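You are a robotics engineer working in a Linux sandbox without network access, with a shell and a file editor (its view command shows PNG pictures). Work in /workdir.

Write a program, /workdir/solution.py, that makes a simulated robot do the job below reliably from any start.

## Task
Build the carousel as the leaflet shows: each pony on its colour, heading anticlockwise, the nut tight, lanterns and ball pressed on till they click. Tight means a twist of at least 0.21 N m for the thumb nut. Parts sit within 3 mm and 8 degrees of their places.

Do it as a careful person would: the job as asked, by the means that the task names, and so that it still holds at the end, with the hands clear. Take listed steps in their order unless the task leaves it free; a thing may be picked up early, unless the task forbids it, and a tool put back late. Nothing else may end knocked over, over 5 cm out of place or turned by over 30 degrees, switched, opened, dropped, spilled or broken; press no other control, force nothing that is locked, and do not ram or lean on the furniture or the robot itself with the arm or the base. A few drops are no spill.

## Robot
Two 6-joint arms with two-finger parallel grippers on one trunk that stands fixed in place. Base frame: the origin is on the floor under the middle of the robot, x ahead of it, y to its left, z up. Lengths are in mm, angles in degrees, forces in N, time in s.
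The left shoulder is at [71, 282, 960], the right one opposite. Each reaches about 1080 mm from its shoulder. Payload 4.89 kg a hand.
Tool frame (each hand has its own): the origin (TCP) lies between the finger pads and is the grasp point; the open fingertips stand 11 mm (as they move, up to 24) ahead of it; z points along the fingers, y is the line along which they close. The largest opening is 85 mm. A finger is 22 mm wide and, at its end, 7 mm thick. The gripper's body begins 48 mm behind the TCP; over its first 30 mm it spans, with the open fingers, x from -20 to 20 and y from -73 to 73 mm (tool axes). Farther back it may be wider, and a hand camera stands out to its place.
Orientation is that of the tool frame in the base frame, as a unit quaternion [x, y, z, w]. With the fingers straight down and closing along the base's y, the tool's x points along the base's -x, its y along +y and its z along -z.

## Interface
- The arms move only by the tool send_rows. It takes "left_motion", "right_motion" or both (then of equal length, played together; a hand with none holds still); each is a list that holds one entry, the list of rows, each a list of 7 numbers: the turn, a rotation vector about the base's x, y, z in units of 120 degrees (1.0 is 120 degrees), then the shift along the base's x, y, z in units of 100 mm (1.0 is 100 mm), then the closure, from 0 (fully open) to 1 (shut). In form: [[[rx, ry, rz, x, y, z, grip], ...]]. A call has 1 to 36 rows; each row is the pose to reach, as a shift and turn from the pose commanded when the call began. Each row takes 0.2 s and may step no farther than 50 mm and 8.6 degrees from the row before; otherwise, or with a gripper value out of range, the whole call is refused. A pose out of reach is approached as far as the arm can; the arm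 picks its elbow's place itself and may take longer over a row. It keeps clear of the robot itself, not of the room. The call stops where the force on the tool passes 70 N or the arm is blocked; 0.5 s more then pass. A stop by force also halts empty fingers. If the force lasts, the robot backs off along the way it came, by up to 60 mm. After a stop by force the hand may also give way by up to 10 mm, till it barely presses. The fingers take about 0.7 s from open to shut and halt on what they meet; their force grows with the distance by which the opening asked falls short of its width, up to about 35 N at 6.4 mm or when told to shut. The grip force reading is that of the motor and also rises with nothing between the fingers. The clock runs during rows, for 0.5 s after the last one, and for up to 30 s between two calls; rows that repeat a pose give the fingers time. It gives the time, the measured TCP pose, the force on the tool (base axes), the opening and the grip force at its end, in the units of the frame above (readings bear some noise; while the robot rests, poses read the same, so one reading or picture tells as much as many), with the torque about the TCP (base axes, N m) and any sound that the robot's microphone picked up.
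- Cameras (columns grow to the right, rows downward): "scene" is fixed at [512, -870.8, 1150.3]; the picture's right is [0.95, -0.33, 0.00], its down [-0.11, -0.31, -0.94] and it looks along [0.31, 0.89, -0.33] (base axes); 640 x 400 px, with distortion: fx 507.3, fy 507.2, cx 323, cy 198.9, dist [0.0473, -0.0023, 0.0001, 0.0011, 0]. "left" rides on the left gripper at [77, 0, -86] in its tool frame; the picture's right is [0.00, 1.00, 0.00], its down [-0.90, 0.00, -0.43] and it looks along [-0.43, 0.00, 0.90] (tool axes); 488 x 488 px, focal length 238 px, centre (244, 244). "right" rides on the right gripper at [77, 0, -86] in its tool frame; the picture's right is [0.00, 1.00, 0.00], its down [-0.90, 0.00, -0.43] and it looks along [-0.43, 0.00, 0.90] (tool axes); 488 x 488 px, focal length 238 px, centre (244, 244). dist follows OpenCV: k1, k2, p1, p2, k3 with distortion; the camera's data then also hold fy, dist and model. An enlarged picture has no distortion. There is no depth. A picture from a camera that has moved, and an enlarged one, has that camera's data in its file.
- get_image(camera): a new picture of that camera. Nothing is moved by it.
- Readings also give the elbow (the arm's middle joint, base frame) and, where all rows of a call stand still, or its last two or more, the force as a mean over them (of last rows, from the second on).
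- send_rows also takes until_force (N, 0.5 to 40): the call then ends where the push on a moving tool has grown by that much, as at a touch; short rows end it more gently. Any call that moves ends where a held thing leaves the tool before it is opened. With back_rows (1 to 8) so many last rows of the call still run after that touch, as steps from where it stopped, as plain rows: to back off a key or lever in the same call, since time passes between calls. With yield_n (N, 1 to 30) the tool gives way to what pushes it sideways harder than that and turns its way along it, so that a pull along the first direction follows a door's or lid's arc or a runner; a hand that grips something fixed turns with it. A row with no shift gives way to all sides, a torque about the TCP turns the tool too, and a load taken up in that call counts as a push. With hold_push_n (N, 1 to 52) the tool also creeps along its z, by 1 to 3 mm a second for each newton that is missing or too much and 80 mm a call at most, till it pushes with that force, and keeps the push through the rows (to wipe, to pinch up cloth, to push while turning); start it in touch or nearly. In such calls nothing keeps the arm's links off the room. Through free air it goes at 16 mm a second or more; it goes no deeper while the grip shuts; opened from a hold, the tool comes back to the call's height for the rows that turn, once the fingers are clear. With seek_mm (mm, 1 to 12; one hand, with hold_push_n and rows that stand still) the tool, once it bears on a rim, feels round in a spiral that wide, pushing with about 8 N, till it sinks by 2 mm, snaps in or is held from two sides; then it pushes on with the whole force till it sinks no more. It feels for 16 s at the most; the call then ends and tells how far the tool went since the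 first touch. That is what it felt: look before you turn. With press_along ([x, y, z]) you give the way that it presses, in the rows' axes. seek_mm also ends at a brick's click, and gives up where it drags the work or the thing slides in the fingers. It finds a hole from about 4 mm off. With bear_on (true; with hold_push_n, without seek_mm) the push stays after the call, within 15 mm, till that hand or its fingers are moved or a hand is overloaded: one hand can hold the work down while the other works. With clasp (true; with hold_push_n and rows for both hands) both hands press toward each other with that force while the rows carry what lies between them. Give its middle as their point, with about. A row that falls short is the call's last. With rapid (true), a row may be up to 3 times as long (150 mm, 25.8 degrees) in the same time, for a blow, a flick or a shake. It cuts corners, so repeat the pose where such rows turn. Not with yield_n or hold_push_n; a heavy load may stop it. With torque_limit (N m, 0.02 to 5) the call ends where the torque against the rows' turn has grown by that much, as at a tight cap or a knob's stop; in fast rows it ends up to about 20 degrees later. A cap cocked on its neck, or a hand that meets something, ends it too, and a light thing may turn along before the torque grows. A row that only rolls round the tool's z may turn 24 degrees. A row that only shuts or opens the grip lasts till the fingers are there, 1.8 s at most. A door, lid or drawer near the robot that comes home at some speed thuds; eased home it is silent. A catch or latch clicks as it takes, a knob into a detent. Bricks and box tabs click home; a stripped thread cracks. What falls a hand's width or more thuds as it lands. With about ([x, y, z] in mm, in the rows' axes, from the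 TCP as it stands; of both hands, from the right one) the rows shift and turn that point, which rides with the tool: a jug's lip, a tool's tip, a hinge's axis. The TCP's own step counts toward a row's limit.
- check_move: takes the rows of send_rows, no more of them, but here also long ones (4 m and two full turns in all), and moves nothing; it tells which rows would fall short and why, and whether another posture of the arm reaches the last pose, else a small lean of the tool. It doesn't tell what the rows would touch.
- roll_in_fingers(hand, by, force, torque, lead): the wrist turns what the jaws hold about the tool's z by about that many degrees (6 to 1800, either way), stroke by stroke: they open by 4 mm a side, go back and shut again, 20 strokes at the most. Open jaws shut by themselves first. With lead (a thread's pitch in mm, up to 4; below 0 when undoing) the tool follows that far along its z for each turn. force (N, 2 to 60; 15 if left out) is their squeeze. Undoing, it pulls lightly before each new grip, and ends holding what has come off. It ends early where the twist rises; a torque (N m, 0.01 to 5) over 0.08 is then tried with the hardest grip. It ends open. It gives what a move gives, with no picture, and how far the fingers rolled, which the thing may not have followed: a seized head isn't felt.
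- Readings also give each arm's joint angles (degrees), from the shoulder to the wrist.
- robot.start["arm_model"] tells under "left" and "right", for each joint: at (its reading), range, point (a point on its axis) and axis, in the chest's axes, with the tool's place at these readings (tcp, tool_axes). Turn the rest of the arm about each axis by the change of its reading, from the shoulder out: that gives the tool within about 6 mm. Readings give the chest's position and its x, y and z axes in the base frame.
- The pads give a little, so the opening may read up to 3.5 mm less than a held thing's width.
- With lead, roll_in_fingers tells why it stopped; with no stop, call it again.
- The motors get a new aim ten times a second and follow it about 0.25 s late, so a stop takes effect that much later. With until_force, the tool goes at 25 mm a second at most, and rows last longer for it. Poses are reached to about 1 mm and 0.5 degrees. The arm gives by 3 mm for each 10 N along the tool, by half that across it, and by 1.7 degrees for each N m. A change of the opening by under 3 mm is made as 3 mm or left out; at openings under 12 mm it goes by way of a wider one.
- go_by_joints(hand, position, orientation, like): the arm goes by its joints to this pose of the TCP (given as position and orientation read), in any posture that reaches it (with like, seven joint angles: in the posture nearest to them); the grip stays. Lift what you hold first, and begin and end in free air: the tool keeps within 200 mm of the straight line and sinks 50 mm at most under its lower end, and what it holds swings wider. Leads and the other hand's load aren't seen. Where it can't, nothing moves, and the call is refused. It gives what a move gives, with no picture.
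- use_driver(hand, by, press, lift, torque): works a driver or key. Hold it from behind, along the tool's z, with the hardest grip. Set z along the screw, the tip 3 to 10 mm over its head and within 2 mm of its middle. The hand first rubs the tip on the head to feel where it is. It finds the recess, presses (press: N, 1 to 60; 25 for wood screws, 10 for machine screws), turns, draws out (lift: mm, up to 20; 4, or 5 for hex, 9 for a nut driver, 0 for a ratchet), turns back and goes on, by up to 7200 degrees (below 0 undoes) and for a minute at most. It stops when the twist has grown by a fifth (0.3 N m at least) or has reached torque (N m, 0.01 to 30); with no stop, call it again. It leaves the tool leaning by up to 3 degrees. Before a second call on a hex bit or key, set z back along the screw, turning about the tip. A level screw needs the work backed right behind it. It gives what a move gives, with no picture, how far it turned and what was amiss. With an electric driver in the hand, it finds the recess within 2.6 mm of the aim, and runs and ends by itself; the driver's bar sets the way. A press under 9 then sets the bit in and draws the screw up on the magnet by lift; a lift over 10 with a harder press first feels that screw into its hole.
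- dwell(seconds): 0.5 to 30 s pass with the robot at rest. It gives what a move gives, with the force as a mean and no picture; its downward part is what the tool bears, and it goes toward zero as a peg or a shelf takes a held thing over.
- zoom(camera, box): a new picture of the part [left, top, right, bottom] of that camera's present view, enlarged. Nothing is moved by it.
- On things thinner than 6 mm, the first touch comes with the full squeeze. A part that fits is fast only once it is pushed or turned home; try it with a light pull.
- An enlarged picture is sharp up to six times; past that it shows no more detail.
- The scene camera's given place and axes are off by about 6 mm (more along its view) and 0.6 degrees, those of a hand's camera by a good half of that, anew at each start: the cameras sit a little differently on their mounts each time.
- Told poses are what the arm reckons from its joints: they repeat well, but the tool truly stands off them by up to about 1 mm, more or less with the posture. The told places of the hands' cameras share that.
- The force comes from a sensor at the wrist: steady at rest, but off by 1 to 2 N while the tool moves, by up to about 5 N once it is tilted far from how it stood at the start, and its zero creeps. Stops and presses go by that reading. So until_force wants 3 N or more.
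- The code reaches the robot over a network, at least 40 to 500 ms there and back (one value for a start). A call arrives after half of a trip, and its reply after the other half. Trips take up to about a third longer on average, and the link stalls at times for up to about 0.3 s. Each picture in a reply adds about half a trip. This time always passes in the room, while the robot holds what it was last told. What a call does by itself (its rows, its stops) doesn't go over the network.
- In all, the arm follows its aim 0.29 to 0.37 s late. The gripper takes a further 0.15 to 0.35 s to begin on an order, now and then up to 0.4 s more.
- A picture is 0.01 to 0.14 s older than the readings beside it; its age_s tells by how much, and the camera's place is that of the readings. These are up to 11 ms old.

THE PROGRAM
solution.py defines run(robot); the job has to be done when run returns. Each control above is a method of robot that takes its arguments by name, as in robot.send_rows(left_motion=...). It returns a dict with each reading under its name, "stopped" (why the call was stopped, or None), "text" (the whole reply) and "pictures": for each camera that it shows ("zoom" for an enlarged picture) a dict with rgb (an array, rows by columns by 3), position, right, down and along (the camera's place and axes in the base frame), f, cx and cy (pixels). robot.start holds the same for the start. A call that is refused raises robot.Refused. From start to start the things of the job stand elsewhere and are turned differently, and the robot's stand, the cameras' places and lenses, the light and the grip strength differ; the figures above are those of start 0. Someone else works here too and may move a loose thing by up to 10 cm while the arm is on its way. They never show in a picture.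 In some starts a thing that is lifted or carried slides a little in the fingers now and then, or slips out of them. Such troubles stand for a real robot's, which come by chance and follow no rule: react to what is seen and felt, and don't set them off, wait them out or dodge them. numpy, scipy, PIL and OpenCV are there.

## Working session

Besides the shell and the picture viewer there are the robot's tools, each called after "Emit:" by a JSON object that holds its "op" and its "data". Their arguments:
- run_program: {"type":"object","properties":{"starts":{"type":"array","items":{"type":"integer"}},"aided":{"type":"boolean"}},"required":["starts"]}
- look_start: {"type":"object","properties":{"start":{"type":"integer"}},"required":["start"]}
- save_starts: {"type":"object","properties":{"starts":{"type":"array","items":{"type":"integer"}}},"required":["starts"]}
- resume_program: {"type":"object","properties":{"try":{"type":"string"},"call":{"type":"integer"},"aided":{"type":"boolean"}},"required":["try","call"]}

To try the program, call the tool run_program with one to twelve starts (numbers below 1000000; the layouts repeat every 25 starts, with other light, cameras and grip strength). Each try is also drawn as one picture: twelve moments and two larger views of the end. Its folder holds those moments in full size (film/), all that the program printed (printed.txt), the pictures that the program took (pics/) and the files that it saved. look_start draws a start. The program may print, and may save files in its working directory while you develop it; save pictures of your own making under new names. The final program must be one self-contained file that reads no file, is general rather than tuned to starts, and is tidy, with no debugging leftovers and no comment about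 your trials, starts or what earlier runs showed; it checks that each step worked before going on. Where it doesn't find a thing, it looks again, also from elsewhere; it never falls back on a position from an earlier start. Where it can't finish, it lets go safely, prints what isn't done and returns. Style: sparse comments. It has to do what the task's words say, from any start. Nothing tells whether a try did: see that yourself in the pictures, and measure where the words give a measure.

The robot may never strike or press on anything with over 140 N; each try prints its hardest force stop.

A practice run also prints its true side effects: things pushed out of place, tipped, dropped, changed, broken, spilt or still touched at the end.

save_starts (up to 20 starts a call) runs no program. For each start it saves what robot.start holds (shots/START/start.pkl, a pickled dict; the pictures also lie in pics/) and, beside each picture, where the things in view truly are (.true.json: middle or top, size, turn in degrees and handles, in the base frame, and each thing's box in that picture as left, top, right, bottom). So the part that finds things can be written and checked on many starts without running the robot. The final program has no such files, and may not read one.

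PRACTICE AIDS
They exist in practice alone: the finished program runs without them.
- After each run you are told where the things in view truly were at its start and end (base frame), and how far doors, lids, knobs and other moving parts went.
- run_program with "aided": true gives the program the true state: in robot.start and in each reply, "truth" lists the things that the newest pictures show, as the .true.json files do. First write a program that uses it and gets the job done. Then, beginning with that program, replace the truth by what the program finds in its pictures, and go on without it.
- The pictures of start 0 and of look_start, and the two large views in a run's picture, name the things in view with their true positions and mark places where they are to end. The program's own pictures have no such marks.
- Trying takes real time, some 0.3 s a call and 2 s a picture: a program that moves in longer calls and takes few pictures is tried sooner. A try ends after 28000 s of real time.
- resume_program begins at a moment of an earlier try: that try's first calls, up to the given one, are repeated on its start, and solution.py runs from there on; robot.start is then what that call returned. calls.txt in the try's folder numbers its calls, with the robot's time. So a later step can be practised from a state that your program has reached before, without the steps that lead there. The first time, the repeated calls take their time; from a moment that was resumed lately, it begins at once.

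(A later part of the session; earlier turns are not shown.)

View /tmp/a.png

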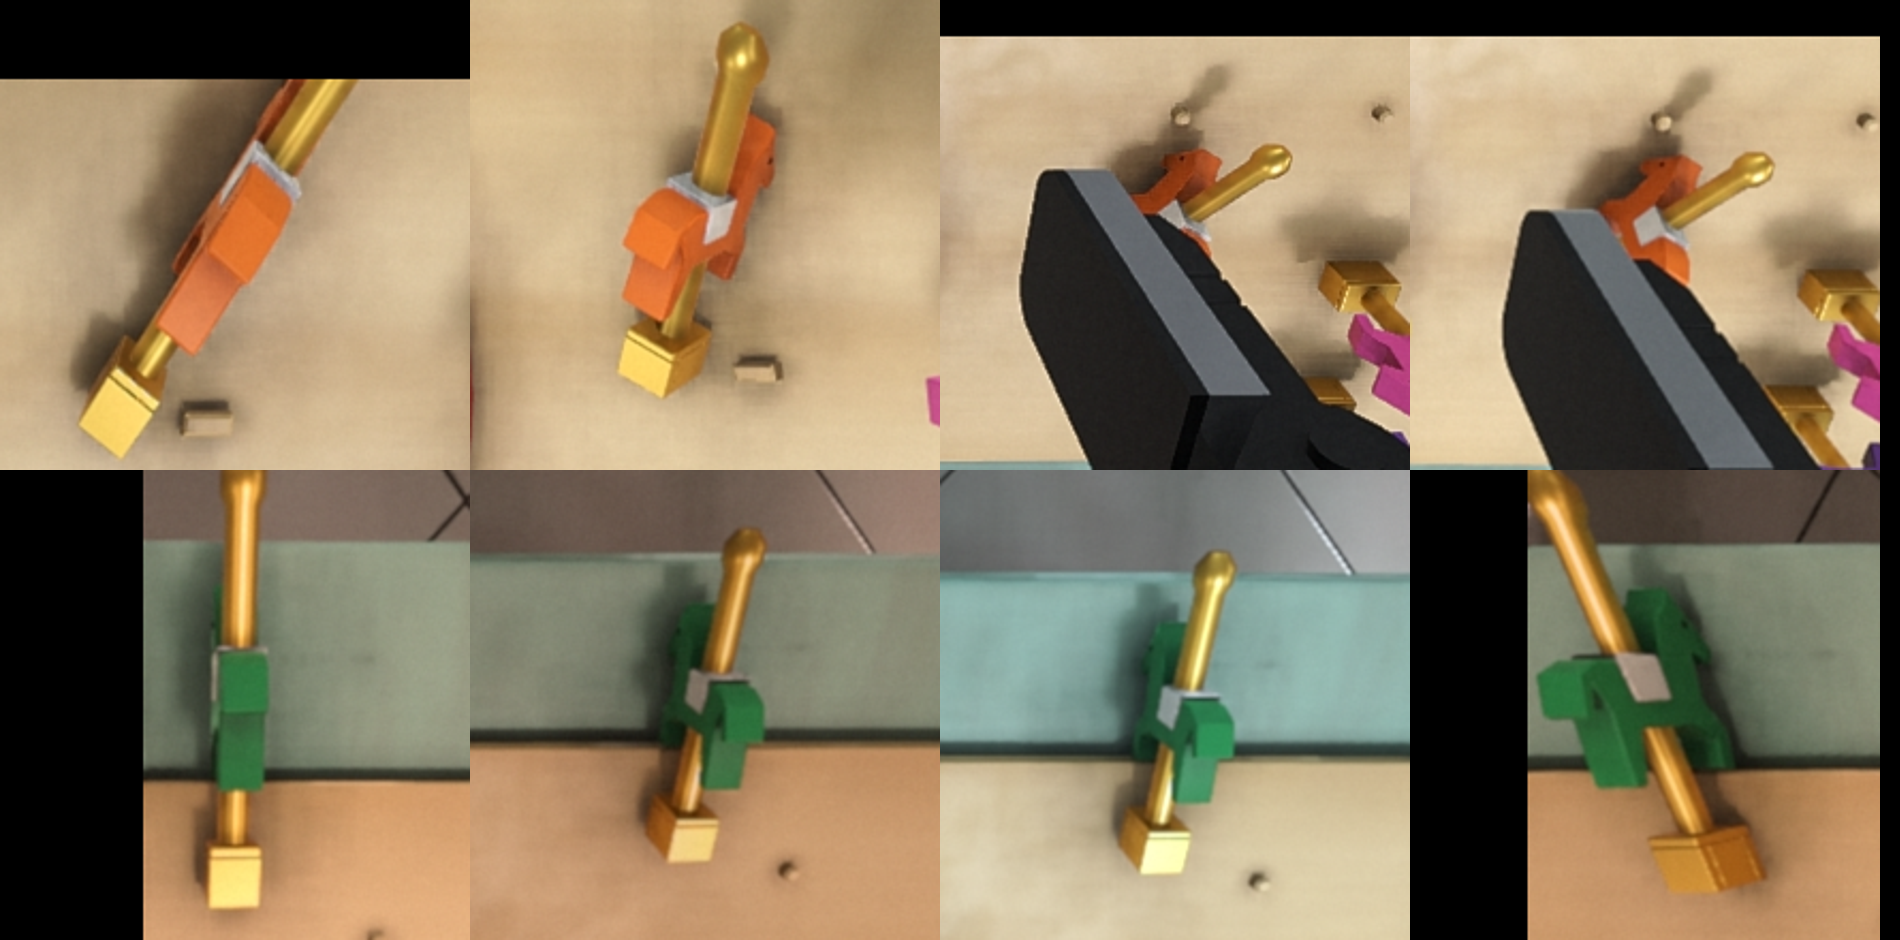

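```bash
cd /workdir && ls && wc -l src/*.py
```

```text
build.sh
dev
pics
res.sh
runs
shots
solution.py
src
start0
tab.py
tab2.py
  192 src/10_geometry.py
  205 src/20_parts.py
  300 src/30_vision.py
  142 src/40_world.py
  104 src/50_arm.py
  282 src/55_planner.py
  159 src/60_survey.py
  119 src/70_handling.py
  153 src/80_job.py
 1656 total
```

```bash
cd /workdir && cat src/10_geometry.py src/20_parts.py
```

```text
"""Builds the table carousel: drums, lanterns, ponies, canopy, collar, thumb nut and ball.

Lengths are in mm, angles in degrees. Poses are 4x4 matrices in the base frame.
"""
import heapq
import itertools
from collections import namedtuple
from functools import cached_property

import cv2
import numpy as np
from scipy.optimize import least_squares
from scipy.spatial import ConvexHull
from scipy.spatial.transform import Rotation


# ---------------------------------------------------------------- geometry

X, Y, UP = np.eye(3)
DOWN = np.diag([-1.0, 1.0, -1.0])
norm = np.linalg.norm


def unit(v):
    v = np.asarray(v, float)
    return v / np.maximum(norm(v, axis=-1, keepdims=True), 1e-12)


def rotation(vector):
    vector = np.asarray(vector, float)
    return Rotation.from_rotvec(vector.reshape(-1, 3), degrees=True).as_matrix().reshape(*vector.shape, 3)


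def rotvec(R):
    return Rotation.from_matrix(R.reshape(-1, 3, 3)).as_rotvec(degrees=True).reshape(R.shape[:-1])


def turn(axis, angle):
    return rotation(np.multiply.outer(angle, axis))


def angle_between(a, b):
    return np.degrees(np.arctan2(norm(np.cross(a, b), axis=-1), np.sum(a * b, axis=-1)))


def swing(a, b):
    """The shortest turn that takes direction a to direction b."""
    return rotation(unit(np.cross(a, b) + 1e-9 * X) * angle_between(a, b)[..., None])


def heading(angle):
    a = np.radians(angle)
    return np.stack([np.cos(a), np.sin(a), 0 * a], -1)


def azimuth(v):
    return np.degrees(np.arctan2(v[..., 1], v[..., 0]))


def wrap(angle):
    return (angle + 180) % 360 - 180


def pose(R=np.eye(3), p=(0, 0, 0)):
    p = np.asarray(p, float)
    T = np.zeros(np.broadcast_shapes(R.shape[:-2], p.shape[:-1]) + (4, 4))
    T[..., :3, :3], T[..., :3, 3], T[..., 3, 3] = R, p, 1
    return T


def inverse(T):
    return np.linalg.inv(T)


def apply(T, points):
    return np.asarray(points, float) @ T[:3, :3].T + T[:3, 3]


def shifted(T, offset):
    return pose(T[..., :3, :3], T[..., :3, 3] + offset)


def turned(T, R, about):
    return pose(R, about - R @ about) @ T


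def backed(T, distance):
    return shifted(T, -distance * T[..., :3, 2])


def ramp(value, zero, one):
    return np.clip((value - zero) / (one - zero), 0, 1)


def grid(*axes):
    return np.array(list(itertools.product(*axes)), float)


def directions(count):
    k = np.arange(count) + 0.5
    z = 1 - 2 * k / count
    return heading(137.508 * k) * np.sqrt(1 - z * z)[:, None] + z[:, None] * UP


# ---------------------------------------------------------------- the robot's build

CAMERA = pose(np.array([[0, 1, 0], [-0.90252, 0, -0.43065], [-0.43065, 0, 0.90252]]).T, [77, 0, -86])
FOCAL, PIXELS = 237.6, 488
UPPER_ARM, FOREARM, SIDE_STEP, WRIST_LINK, HAND, LINK_RADIUS = 425.0, 392.0, 134.0, 100.0, 242.0, 65.0
OPEN = 85.0


def arm_base(side):
    return np.array([60.0, 420.0 * side, 960.0])


def home(side):
    return pose(DOWN, [450, 440 * side, 1070])


def solve_arm(T, side):
    """For tool poses: the reach left over (below 0: not possible), the wrist's roll, and points along the arm."""
    x, y, z, p = (T[..., :3, k] for k in range(4))
    wrist = p - HAND * z
    w = wrist - arm_base(side)
    radius = np.maximum(np.hypot(w[..., 0], w[..., 1]), SIDE_STEP)
    pan = azimuth(w) + side * np.degrees(np.arcsin(SIDE_STEP / radius))
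    ahead, across = heading(pan), heading(pan + 90)
    pitch = np.arctan2(-np.sum(z * ahead, -1), -z[..., 2])
    link = ahead * np.cos(pitch)[..., None] - UP * np.sin(pitch)[..., None]
    outer = wrist - WRIST_LINK * link + side * SIDE_STEP * across
    a, b = np.sum((outer - arm_base(side)) * ahead, -1), outer[..., 2] - arm_base(side)[2]
    span = np.hypot(a, b)
    bend = np.arccos(np.clip((span ** 2 - UPPER_ARM ** 2 - FOREARM ** 2) / (2 * UPPER_ARM * FOREARM), -1, 1))
    lift = np.arctan2(a, b) - np.arctan2(FOREARM * np.sin(bend), UPPER_ARM + FOREARM * np.cos(bend))
    elbow = arm_base(side) + UPPER_ARM * (ahead * np.sin(lift)[..., None] + UP * np.cos(lift)[..., None])
    roll = np.degrees(np.arctan2(-np.sum(y * link, -1), -np.sum(x * link, -1)))
    spare = np.minimum.reduce([812 - span, span - 270, 169 - abs(roll), 200 * (0.93 - abs(np.sum(z * across, -1))),
                               np.degrees(lift + bend - pitch) - 15])
    inner = wrist - WRIST_LINK * link
    forearm = [outer + t * (elbow - outer) for t in (0, 0.25, 0.5, 0.75, 1)]
    return spare, roll, np.stack([wrist, inner, (inner + outer) / 2, *forearm], -2)


def configuration(T, side):
    """A tool pose as its position, its lean from straight down and the wrist's roll."""
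    z = T[..., :3, 2]
    lean = unit(z[..., :2]) * angle_between(z, -UP)[..., None]
    return np.concatenate([T[..., :3, 3], lean, solve_arm(T, side)[1][..., None]], -1)


def tool_pose(c, side):
    T = pose(rotation(c[..., 4, None] * X - c[..., 3, None] * Y) @ DOWN, c[..., :3])
    return T @ pose(turn(UP, solve_arm(T, side)[1] - c[..., 5]))


def tip_reach(width):
    """How far the fingertips stand ahead of the TCP at this opening."""
    return np.sqrt(57.3 ** 2 - (width / 2 - 5.8) ** 2) - 33.2


def hand_spheres(width):
    """The gripper as spheres (x, y, z, radius) in the tool frame."""
    tip, half = tip_reach(width), width / 2
    edge = np.linspace(-11, 11, 7)
    pads = np.vstack([grid(edge, [half, half + 7], [tip], [0]),
                      grid([-11, 11], [half, half + 7], tip - np.array([4, 8, 13, 18, 24, 30, 36]), [0]),
                      grid([-5, 0, 5], [half + 3.5], tip - np.array([5, 11, 17, 23, 29, 35]), [3.5]),
                      grid([-4, 4], [half + 9.5], tip - np.array([10, 16, 22, 28, 34]), [4.5])])
    root, knuckle = np.array([half + 8, tip - 46]), np.array([half + 23, tip - 51])
    hinge = np.array([61, -64 - 0.28 * width])
    links = [root + t * (np.array([13, -84]) - root) for t in (0.2, 0.4, 0.6, 0.8)]
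    links = [[x, *yz, 10] for yz in links for x in (-11, 0, 11)]
    links += [[x, *yz, 9.5] for yz in (root, (root + knuckle) / 2, knuckle) for x in (-6, 6)]
    links += [[x, *(knuckle + t * (hinge - knuckle)), 9] for t in (0.25, 0.5, 0.75, 1) for x in (-4, 4)]
    side = np.vstack([pads, links, grid([-8, 8], [12], [-60, -72], [13]), grid([-6, 6], [27, 42], [-82], [15]),
                      grid([-24, 24], [18], [-95], [15]), grid([-48], [8], [-86, -98, -110], [13]),
                      grid([72, 86], [9], [-88, -102], [13]), grid([45, 58], [6], [-106], [11]),
                      grid([-22, 0, 22], [26], [-114], [12])])
    middle = [[0, 0, -122, 40], [0, 0, -145, 41], [0, 0, -170, 42], [0, 0, -200, 46]]
    return np.vstack([side, side * [1, -1, 1, 1], middle])


def hand_boxes(width):
    """Boxes (low corner, high corner) of the gripper that stand in its own camera's view."""
    tip, half = tip_reach(width), width / 2
    one = np.array([[[-11.3, half + 0.3, tip - 38], [11.3, half + 7.5, tip + 0.4]],
                    [[-9, half + 6, tip - 45], [9, half + 14, tip - 5]],
                    [[-15, half, tip - 60], [15, half + 33, tip - 37]],
                    [[-20, min(half, 22), -75], [20, 70, tip - 52]],
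                    [[-20, 0, -90], [20, 40, -47]]])
    return np.vstack([one, np.sort(one * [1, -1, 1], axis=1)])
# ---------------------------------------------------------------- solids

def lathe(*profile, sides=32):
    ring = heading(np.arange(sides) * 360 / sides)
    return np.vstack([r * ring + z * UP for r, z in profile])


def globe(radius, height, stretch=1.0):
    angles = np.radians(np.linspace(0, 180, 11))
    return lathe(*zip(radius * np.sin(angles), height - stretch * radius * np.cos(angles)), sides=20)


def slab(outline, thickness):
    return np.array([[x, y, z] for x, z in outline for y in (-thickness / 2, thickness / 2)])


def block(low, high):
    return grid(*zip(low, high))


class Piece:
    """A convex lump of one colour. Trust tells how closely its edges match the real thing's."""

    def __init__(self, colour, points, trust=1.0, face=False):
        self.colour, self.points, self.trust, self.face = colour, points, trust, face
        faces = np.unique(ConvexHull(points).equations[:, :3].round(4), axis=0)
        self.normals = unit(np.vstack([faces, directions(40)]))
        self.offsets = (points @ self.normals.T).max(0)
        self.centre = (points.min(0) + points.max(0)) / 2
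        self.radius = norm(points - self.centre, axis=1).max()

    def distance(self, points):
        return (points @ self.normals.T - self.offsets).max(-1)

    def entry(self, origin, rays):
        slope = rays @ self.normals.T
        t = (self.offsets - self.normals @ origin) / np.where(slope == 0, 1e-12, slope)
        first, last = np.where(slope < 0, t, 0).max(1), np.where(slope < 0, np.inf, t).min(1)
        return np.where(first < last, first, np.inf)


class Thing:
    """Pieces that move together, alone or riding on a carrier."""

    def __init__(self, name, pieces):
        self.name, self.pieces = name, pieces
        self.points = np.vstack([piece.points for piece in pieces])
        self.centre = (self.points.min(0) + self.points.max(0)) / 2
        self.radius = norm(self.points - self.centre, axis=1).max()
        self.carrier, self.local = None, None

    @property
    def pose(self):
        return self.local if self.carrier is None else self.carrier.pose @ self.local

    @property
    def middle(self):
        return apply(self.pose, self.centre)

    def put(self, local, carrier=None):
        self.local, self.carrier = local, carrier
        return self

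    def copy(self):
        return Thing(self.name, self.pieces)

    def gaps(self, centres, radii, beyond):
        """The room between spheres and this thing; it is not worked out where it exceeds `beyond`."""
        T = self.pose
        gaps = np.full(len(centres), float(beyond))
        near = np.flatnonzero(norm(centres - self.middle, axis=1) - radii < self.radius + beyond)
        local = (centres[near] - T[:3, 3]) @ T[:3, :3]
        for piece in self.pieces if len(near) else []:
            close = norm(local - piece.centre, axis=1) - radii[near] < piece.radius + beyond
            index = near[close]
            gaps[index] = np.minimum(gaps[index], piece.distance(local[close]) - radii[index])
        return gaps


def cast(origin, rays, things):
    """How far each ray goes, and the piece that it ends on."""
    depth, struck = np.full(len(rays), np.inf), np.full(len(rays), None)

    def passing(centre, radius, aims):
        return centre @ centre - np.maximum(aims @ centre, 0) ** 2 < radius ** 2

    for thing in things:
        T = thing.pose
        near = np.flatnonzero(passing(thing.middle - origin, thing.radius, rays))
        start, aims = (origin - T[:3, 3]) @ T[:3, :3], rays[near] @ T[:3, :3]
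        for piece in thing.pieces if len(near) else []:
            close = passing(piece.centre - start, piece.radius, aims)
            t, index = piece.entry(start, aims[close]), near[close]
            first = t < depth[index]
            depth[index[first]], struck[index[first]] = t[first], piece
    return depth, struck


# ---------------------------------------------------------------- the kit, as the leaflet shows it

DRUMS = ['teal', 'white', 'purple', 'orange']
SPOTS = {'green': 0, 'orange': 60, 'purple': 120, 'pink': 180, 'blue': 240, 'yellow': 300}
STUDS = range(30, 360, 60)
SPOT_RING, STUD_RING = 66.0, 91.0
DECK_HEIGHT, BOARD_HEIGHT, ROD_LENGTH, STUD_HEIGHT, TENON_HEIGHT = 26.0, 11.0, 194.0, 9.0, 10.0


def around(angle, radius):
    return pose(turn(UP, angle), radius * heading(angle))


def end_face(colour, radius, bore, height, facing):
    """A flat end with its hole. Its rim shows even against its own colour, by the shading."""
    return [Piece(colour, lathe((radius, height), (radius, height + 0.03 * facing)), face=True),
            Piece('hole', lathe((bore, height), (bore, height + 0.06 * facing), sides=20), 1.5)]


def postures(*tilts):
    """A round part's orientations with its axis at these angles from upright."""
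    return np.vstack([turn(UP, np.arange(0, 360, 15.0 if tilt % 180 else 360)) @ turn(Y, tilt) for tilt in tilts])


class Part(Thing):
    """A loose part. It is known by the colour of its first piece, and gripped `width` wide in the heights `band`."""

    def __init__(self, name, pieces, width, band, rests, leans=(), lies=None, reversible=False, keyed=False):
        super().__init__(name, pieces)
        self.width, self.band, self.rests, self.leans, self.lies = width, band, rests, leans, lies
        self.reversible, self.keyed = reversible, keyed
        self.height, self.rise = self.points[:, 2].max(), 14 + TENON_HEIGHT * keyed


def ring(name, colour, width, height):
    pieces = [Piece(colour, lathe((width / 2, 0), (width / 2, height)), 0.5),
              *end_face(colour, width / 2, 4.4, height, 1), *end_face(colour, width / 2, 4.4, 0, -1)]
    return Part(name, pieces, width, (0, height), postures(0, 90), postures(25, 45), lies=90, reversible=True)


def lantern():
    pieces = [Piece('yellow', globe(7.8, 25.2, 1.14), 0.5), Piece('white', lathe((8, 0), (8, 17), (5.2, 19))),
              *end_face('white', 8, 4.3, 0, -1)]
    return Part('lantern', pieces, 16, (0, 26), postures(0, 90), postures(55, 73, 107, 125), lies=90)


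def pony(colour):
    outlines = [[(-20.6, 57.5), (-14.6, 61.2), (6.4, 61), (16.9, 53.5), (12.4, 44.5), (-19.1, 44.5)],
                [(5.4, 60.5), (10.4, 72), (17.9, 77), (20.4, 71.5), (16.9, 53.5)],
                [(17.9, 77), (27.4, 62.5), (25.9, 60), (18.4, 62.8), (14.4, 69.5)],
                [(20.4, 42), (18.4, 32), (13.4, 32.5), (10.4, 46.5), (16.4, 52.5)],
                [(-10.6, 44.5), (-16.6, 30.5), (-21.6, 30.8), (-19.6, 51.5)],
                [(-27.6, 48.5), (-24.6, 48), (-19.6, 55.5), (-22.6, 59)]]
    pieces = [Piece(colour, slab(outline, 11.3), 0.6) for outline in outlines]
    pieces += [Piece('white', block([-9.6, -6.8, 51.5], [3.9, 6.8, 61.7]), 0.3),
               Piece('gold', block([-11.2, -7.1, 0], [11.2, 7.1, 15.8])),
               Piece('gold', lathe((4.4, 16), (4.4, 94), sides=16), 0.5), Piece('gold', globe(6.2, 98, 0.97), 0.5)]
    yaws = turn(UP, np.arange(0, 360, 15.0))
    rests = np.vstack([yaws, yaws @ turn(X, 90), yaws @ turn(X, -90)])
    return Part(colour + ' pony', pieces, 12, (96, 100), rests, keyed=True)


def canopy():
    pieces = [Piece('red', lathe((16.5, 20), (16.5, 46))), *end_face('red', 16.5, 4.3, 46, 1)]
    for k in range(12):
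        edges = heading(30.0 * k + np.array([0, 15, 30]))
        for profile in [(101, 0), (101, 8.8), (51, 15.7), (51, 0)], [(51, 0), (51, 15.7), (16, 28), (16, 0)]:
            points = np.vstack([r * edges + z * UP for r, z in profile])
            pieces.append(Piece('red' if k % 2 else 'white', points, 0.5))
    return Part('canopy', pieces, 33, (30, 46), turn(UP, np.arange(0, 60, 10.0)))


def nut():
    pieces = [Piece('gold', lathe((14.8, 3), (14.8, 14)), 0.5), Piece('gold', lathe((8, 0), (8, 3)), 0.5),
              *end_face('gold', 14.8, 4.3, 14, 1), *end_face('gold', 8, 4.3, 0, -1)]
    return Part('nut', pieces, 30, (3, 14), postures(0, 90, 180), postures(20, 40, 145), lies=90)


def ball():
    pieces = [Piece('red', globe(11, 17.8, 1.06), 0.7), Piece('red', lathe((7.5, 0), (7.5, 10))),
              *end_face('red', 7.5, 4.3, 0, -1)]
    return Part('ball', pieces, 22, (15, 21), postures(0, 77, 180), postures(45, 105, 130), lies=77)


def deck():
    pieces = [Piece(colour, apply(around(angle, SPOT_RING), lathe((17.7, 0), (17.7, 0.2))))
              for colour, angle in SPOTS.items()]
    pieces += [Piece('gold', apply(around(angle, SPOT_RING), block([-2.9, -6.8, 0], [2.9, 6.8, TENON_HEIGHT])), 0.3)
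               for angle in SPOTS.values()]
    stud = lathe((3.9, 0), (3.9, STUD_HEIGHT - 1.1), (2.9, STUD_HEIGHT), sides=16)
    pieces += [Piece('gold', apply(around(angle, STUD_RING), stud)) for angle in STUDS]
    pieces += [Piece('cream', lathe((101.4, -7), (101.4, 0), sides=48), 0.1),
               Piece('red', lathe((105, -DECK_HEIGHT), (105, -8), (103, -7), sides=48), 0.1),
               Piece('steel', lathe((4, 0), (4, ROD_LENGTH), sides=12), 0)]
    return Thing('deck', pieces)


def gripper(width):
    return Thing('gripper', [Piece('black', block(*box), 0) for box in hand_boxes(width)])


def arm_body(T, side):
    boxes = [([-15, -60, -50], [15, 60, 24]), ([-62, -72, -130], [100, 72, -48])]
    hand = [lathe((46, -130), (60, -200), (60, -300), sides=12), *(block(*box) for box in boxes)]
    joints, knob = [*solve_arm(T, side)[2][[0, 1, 3, -1]], arm_base(side)], (LINK_RADIUS + 10) * directions(30)
    links = [np.vstack([a + knob, b + knob]) for a, b in zip(joints, joints[1:])]
    return Thing('arm', [Piece('black', points, 0) for points in links + [apply(T, p) for p in hand]]).put(np.eye(4))
```

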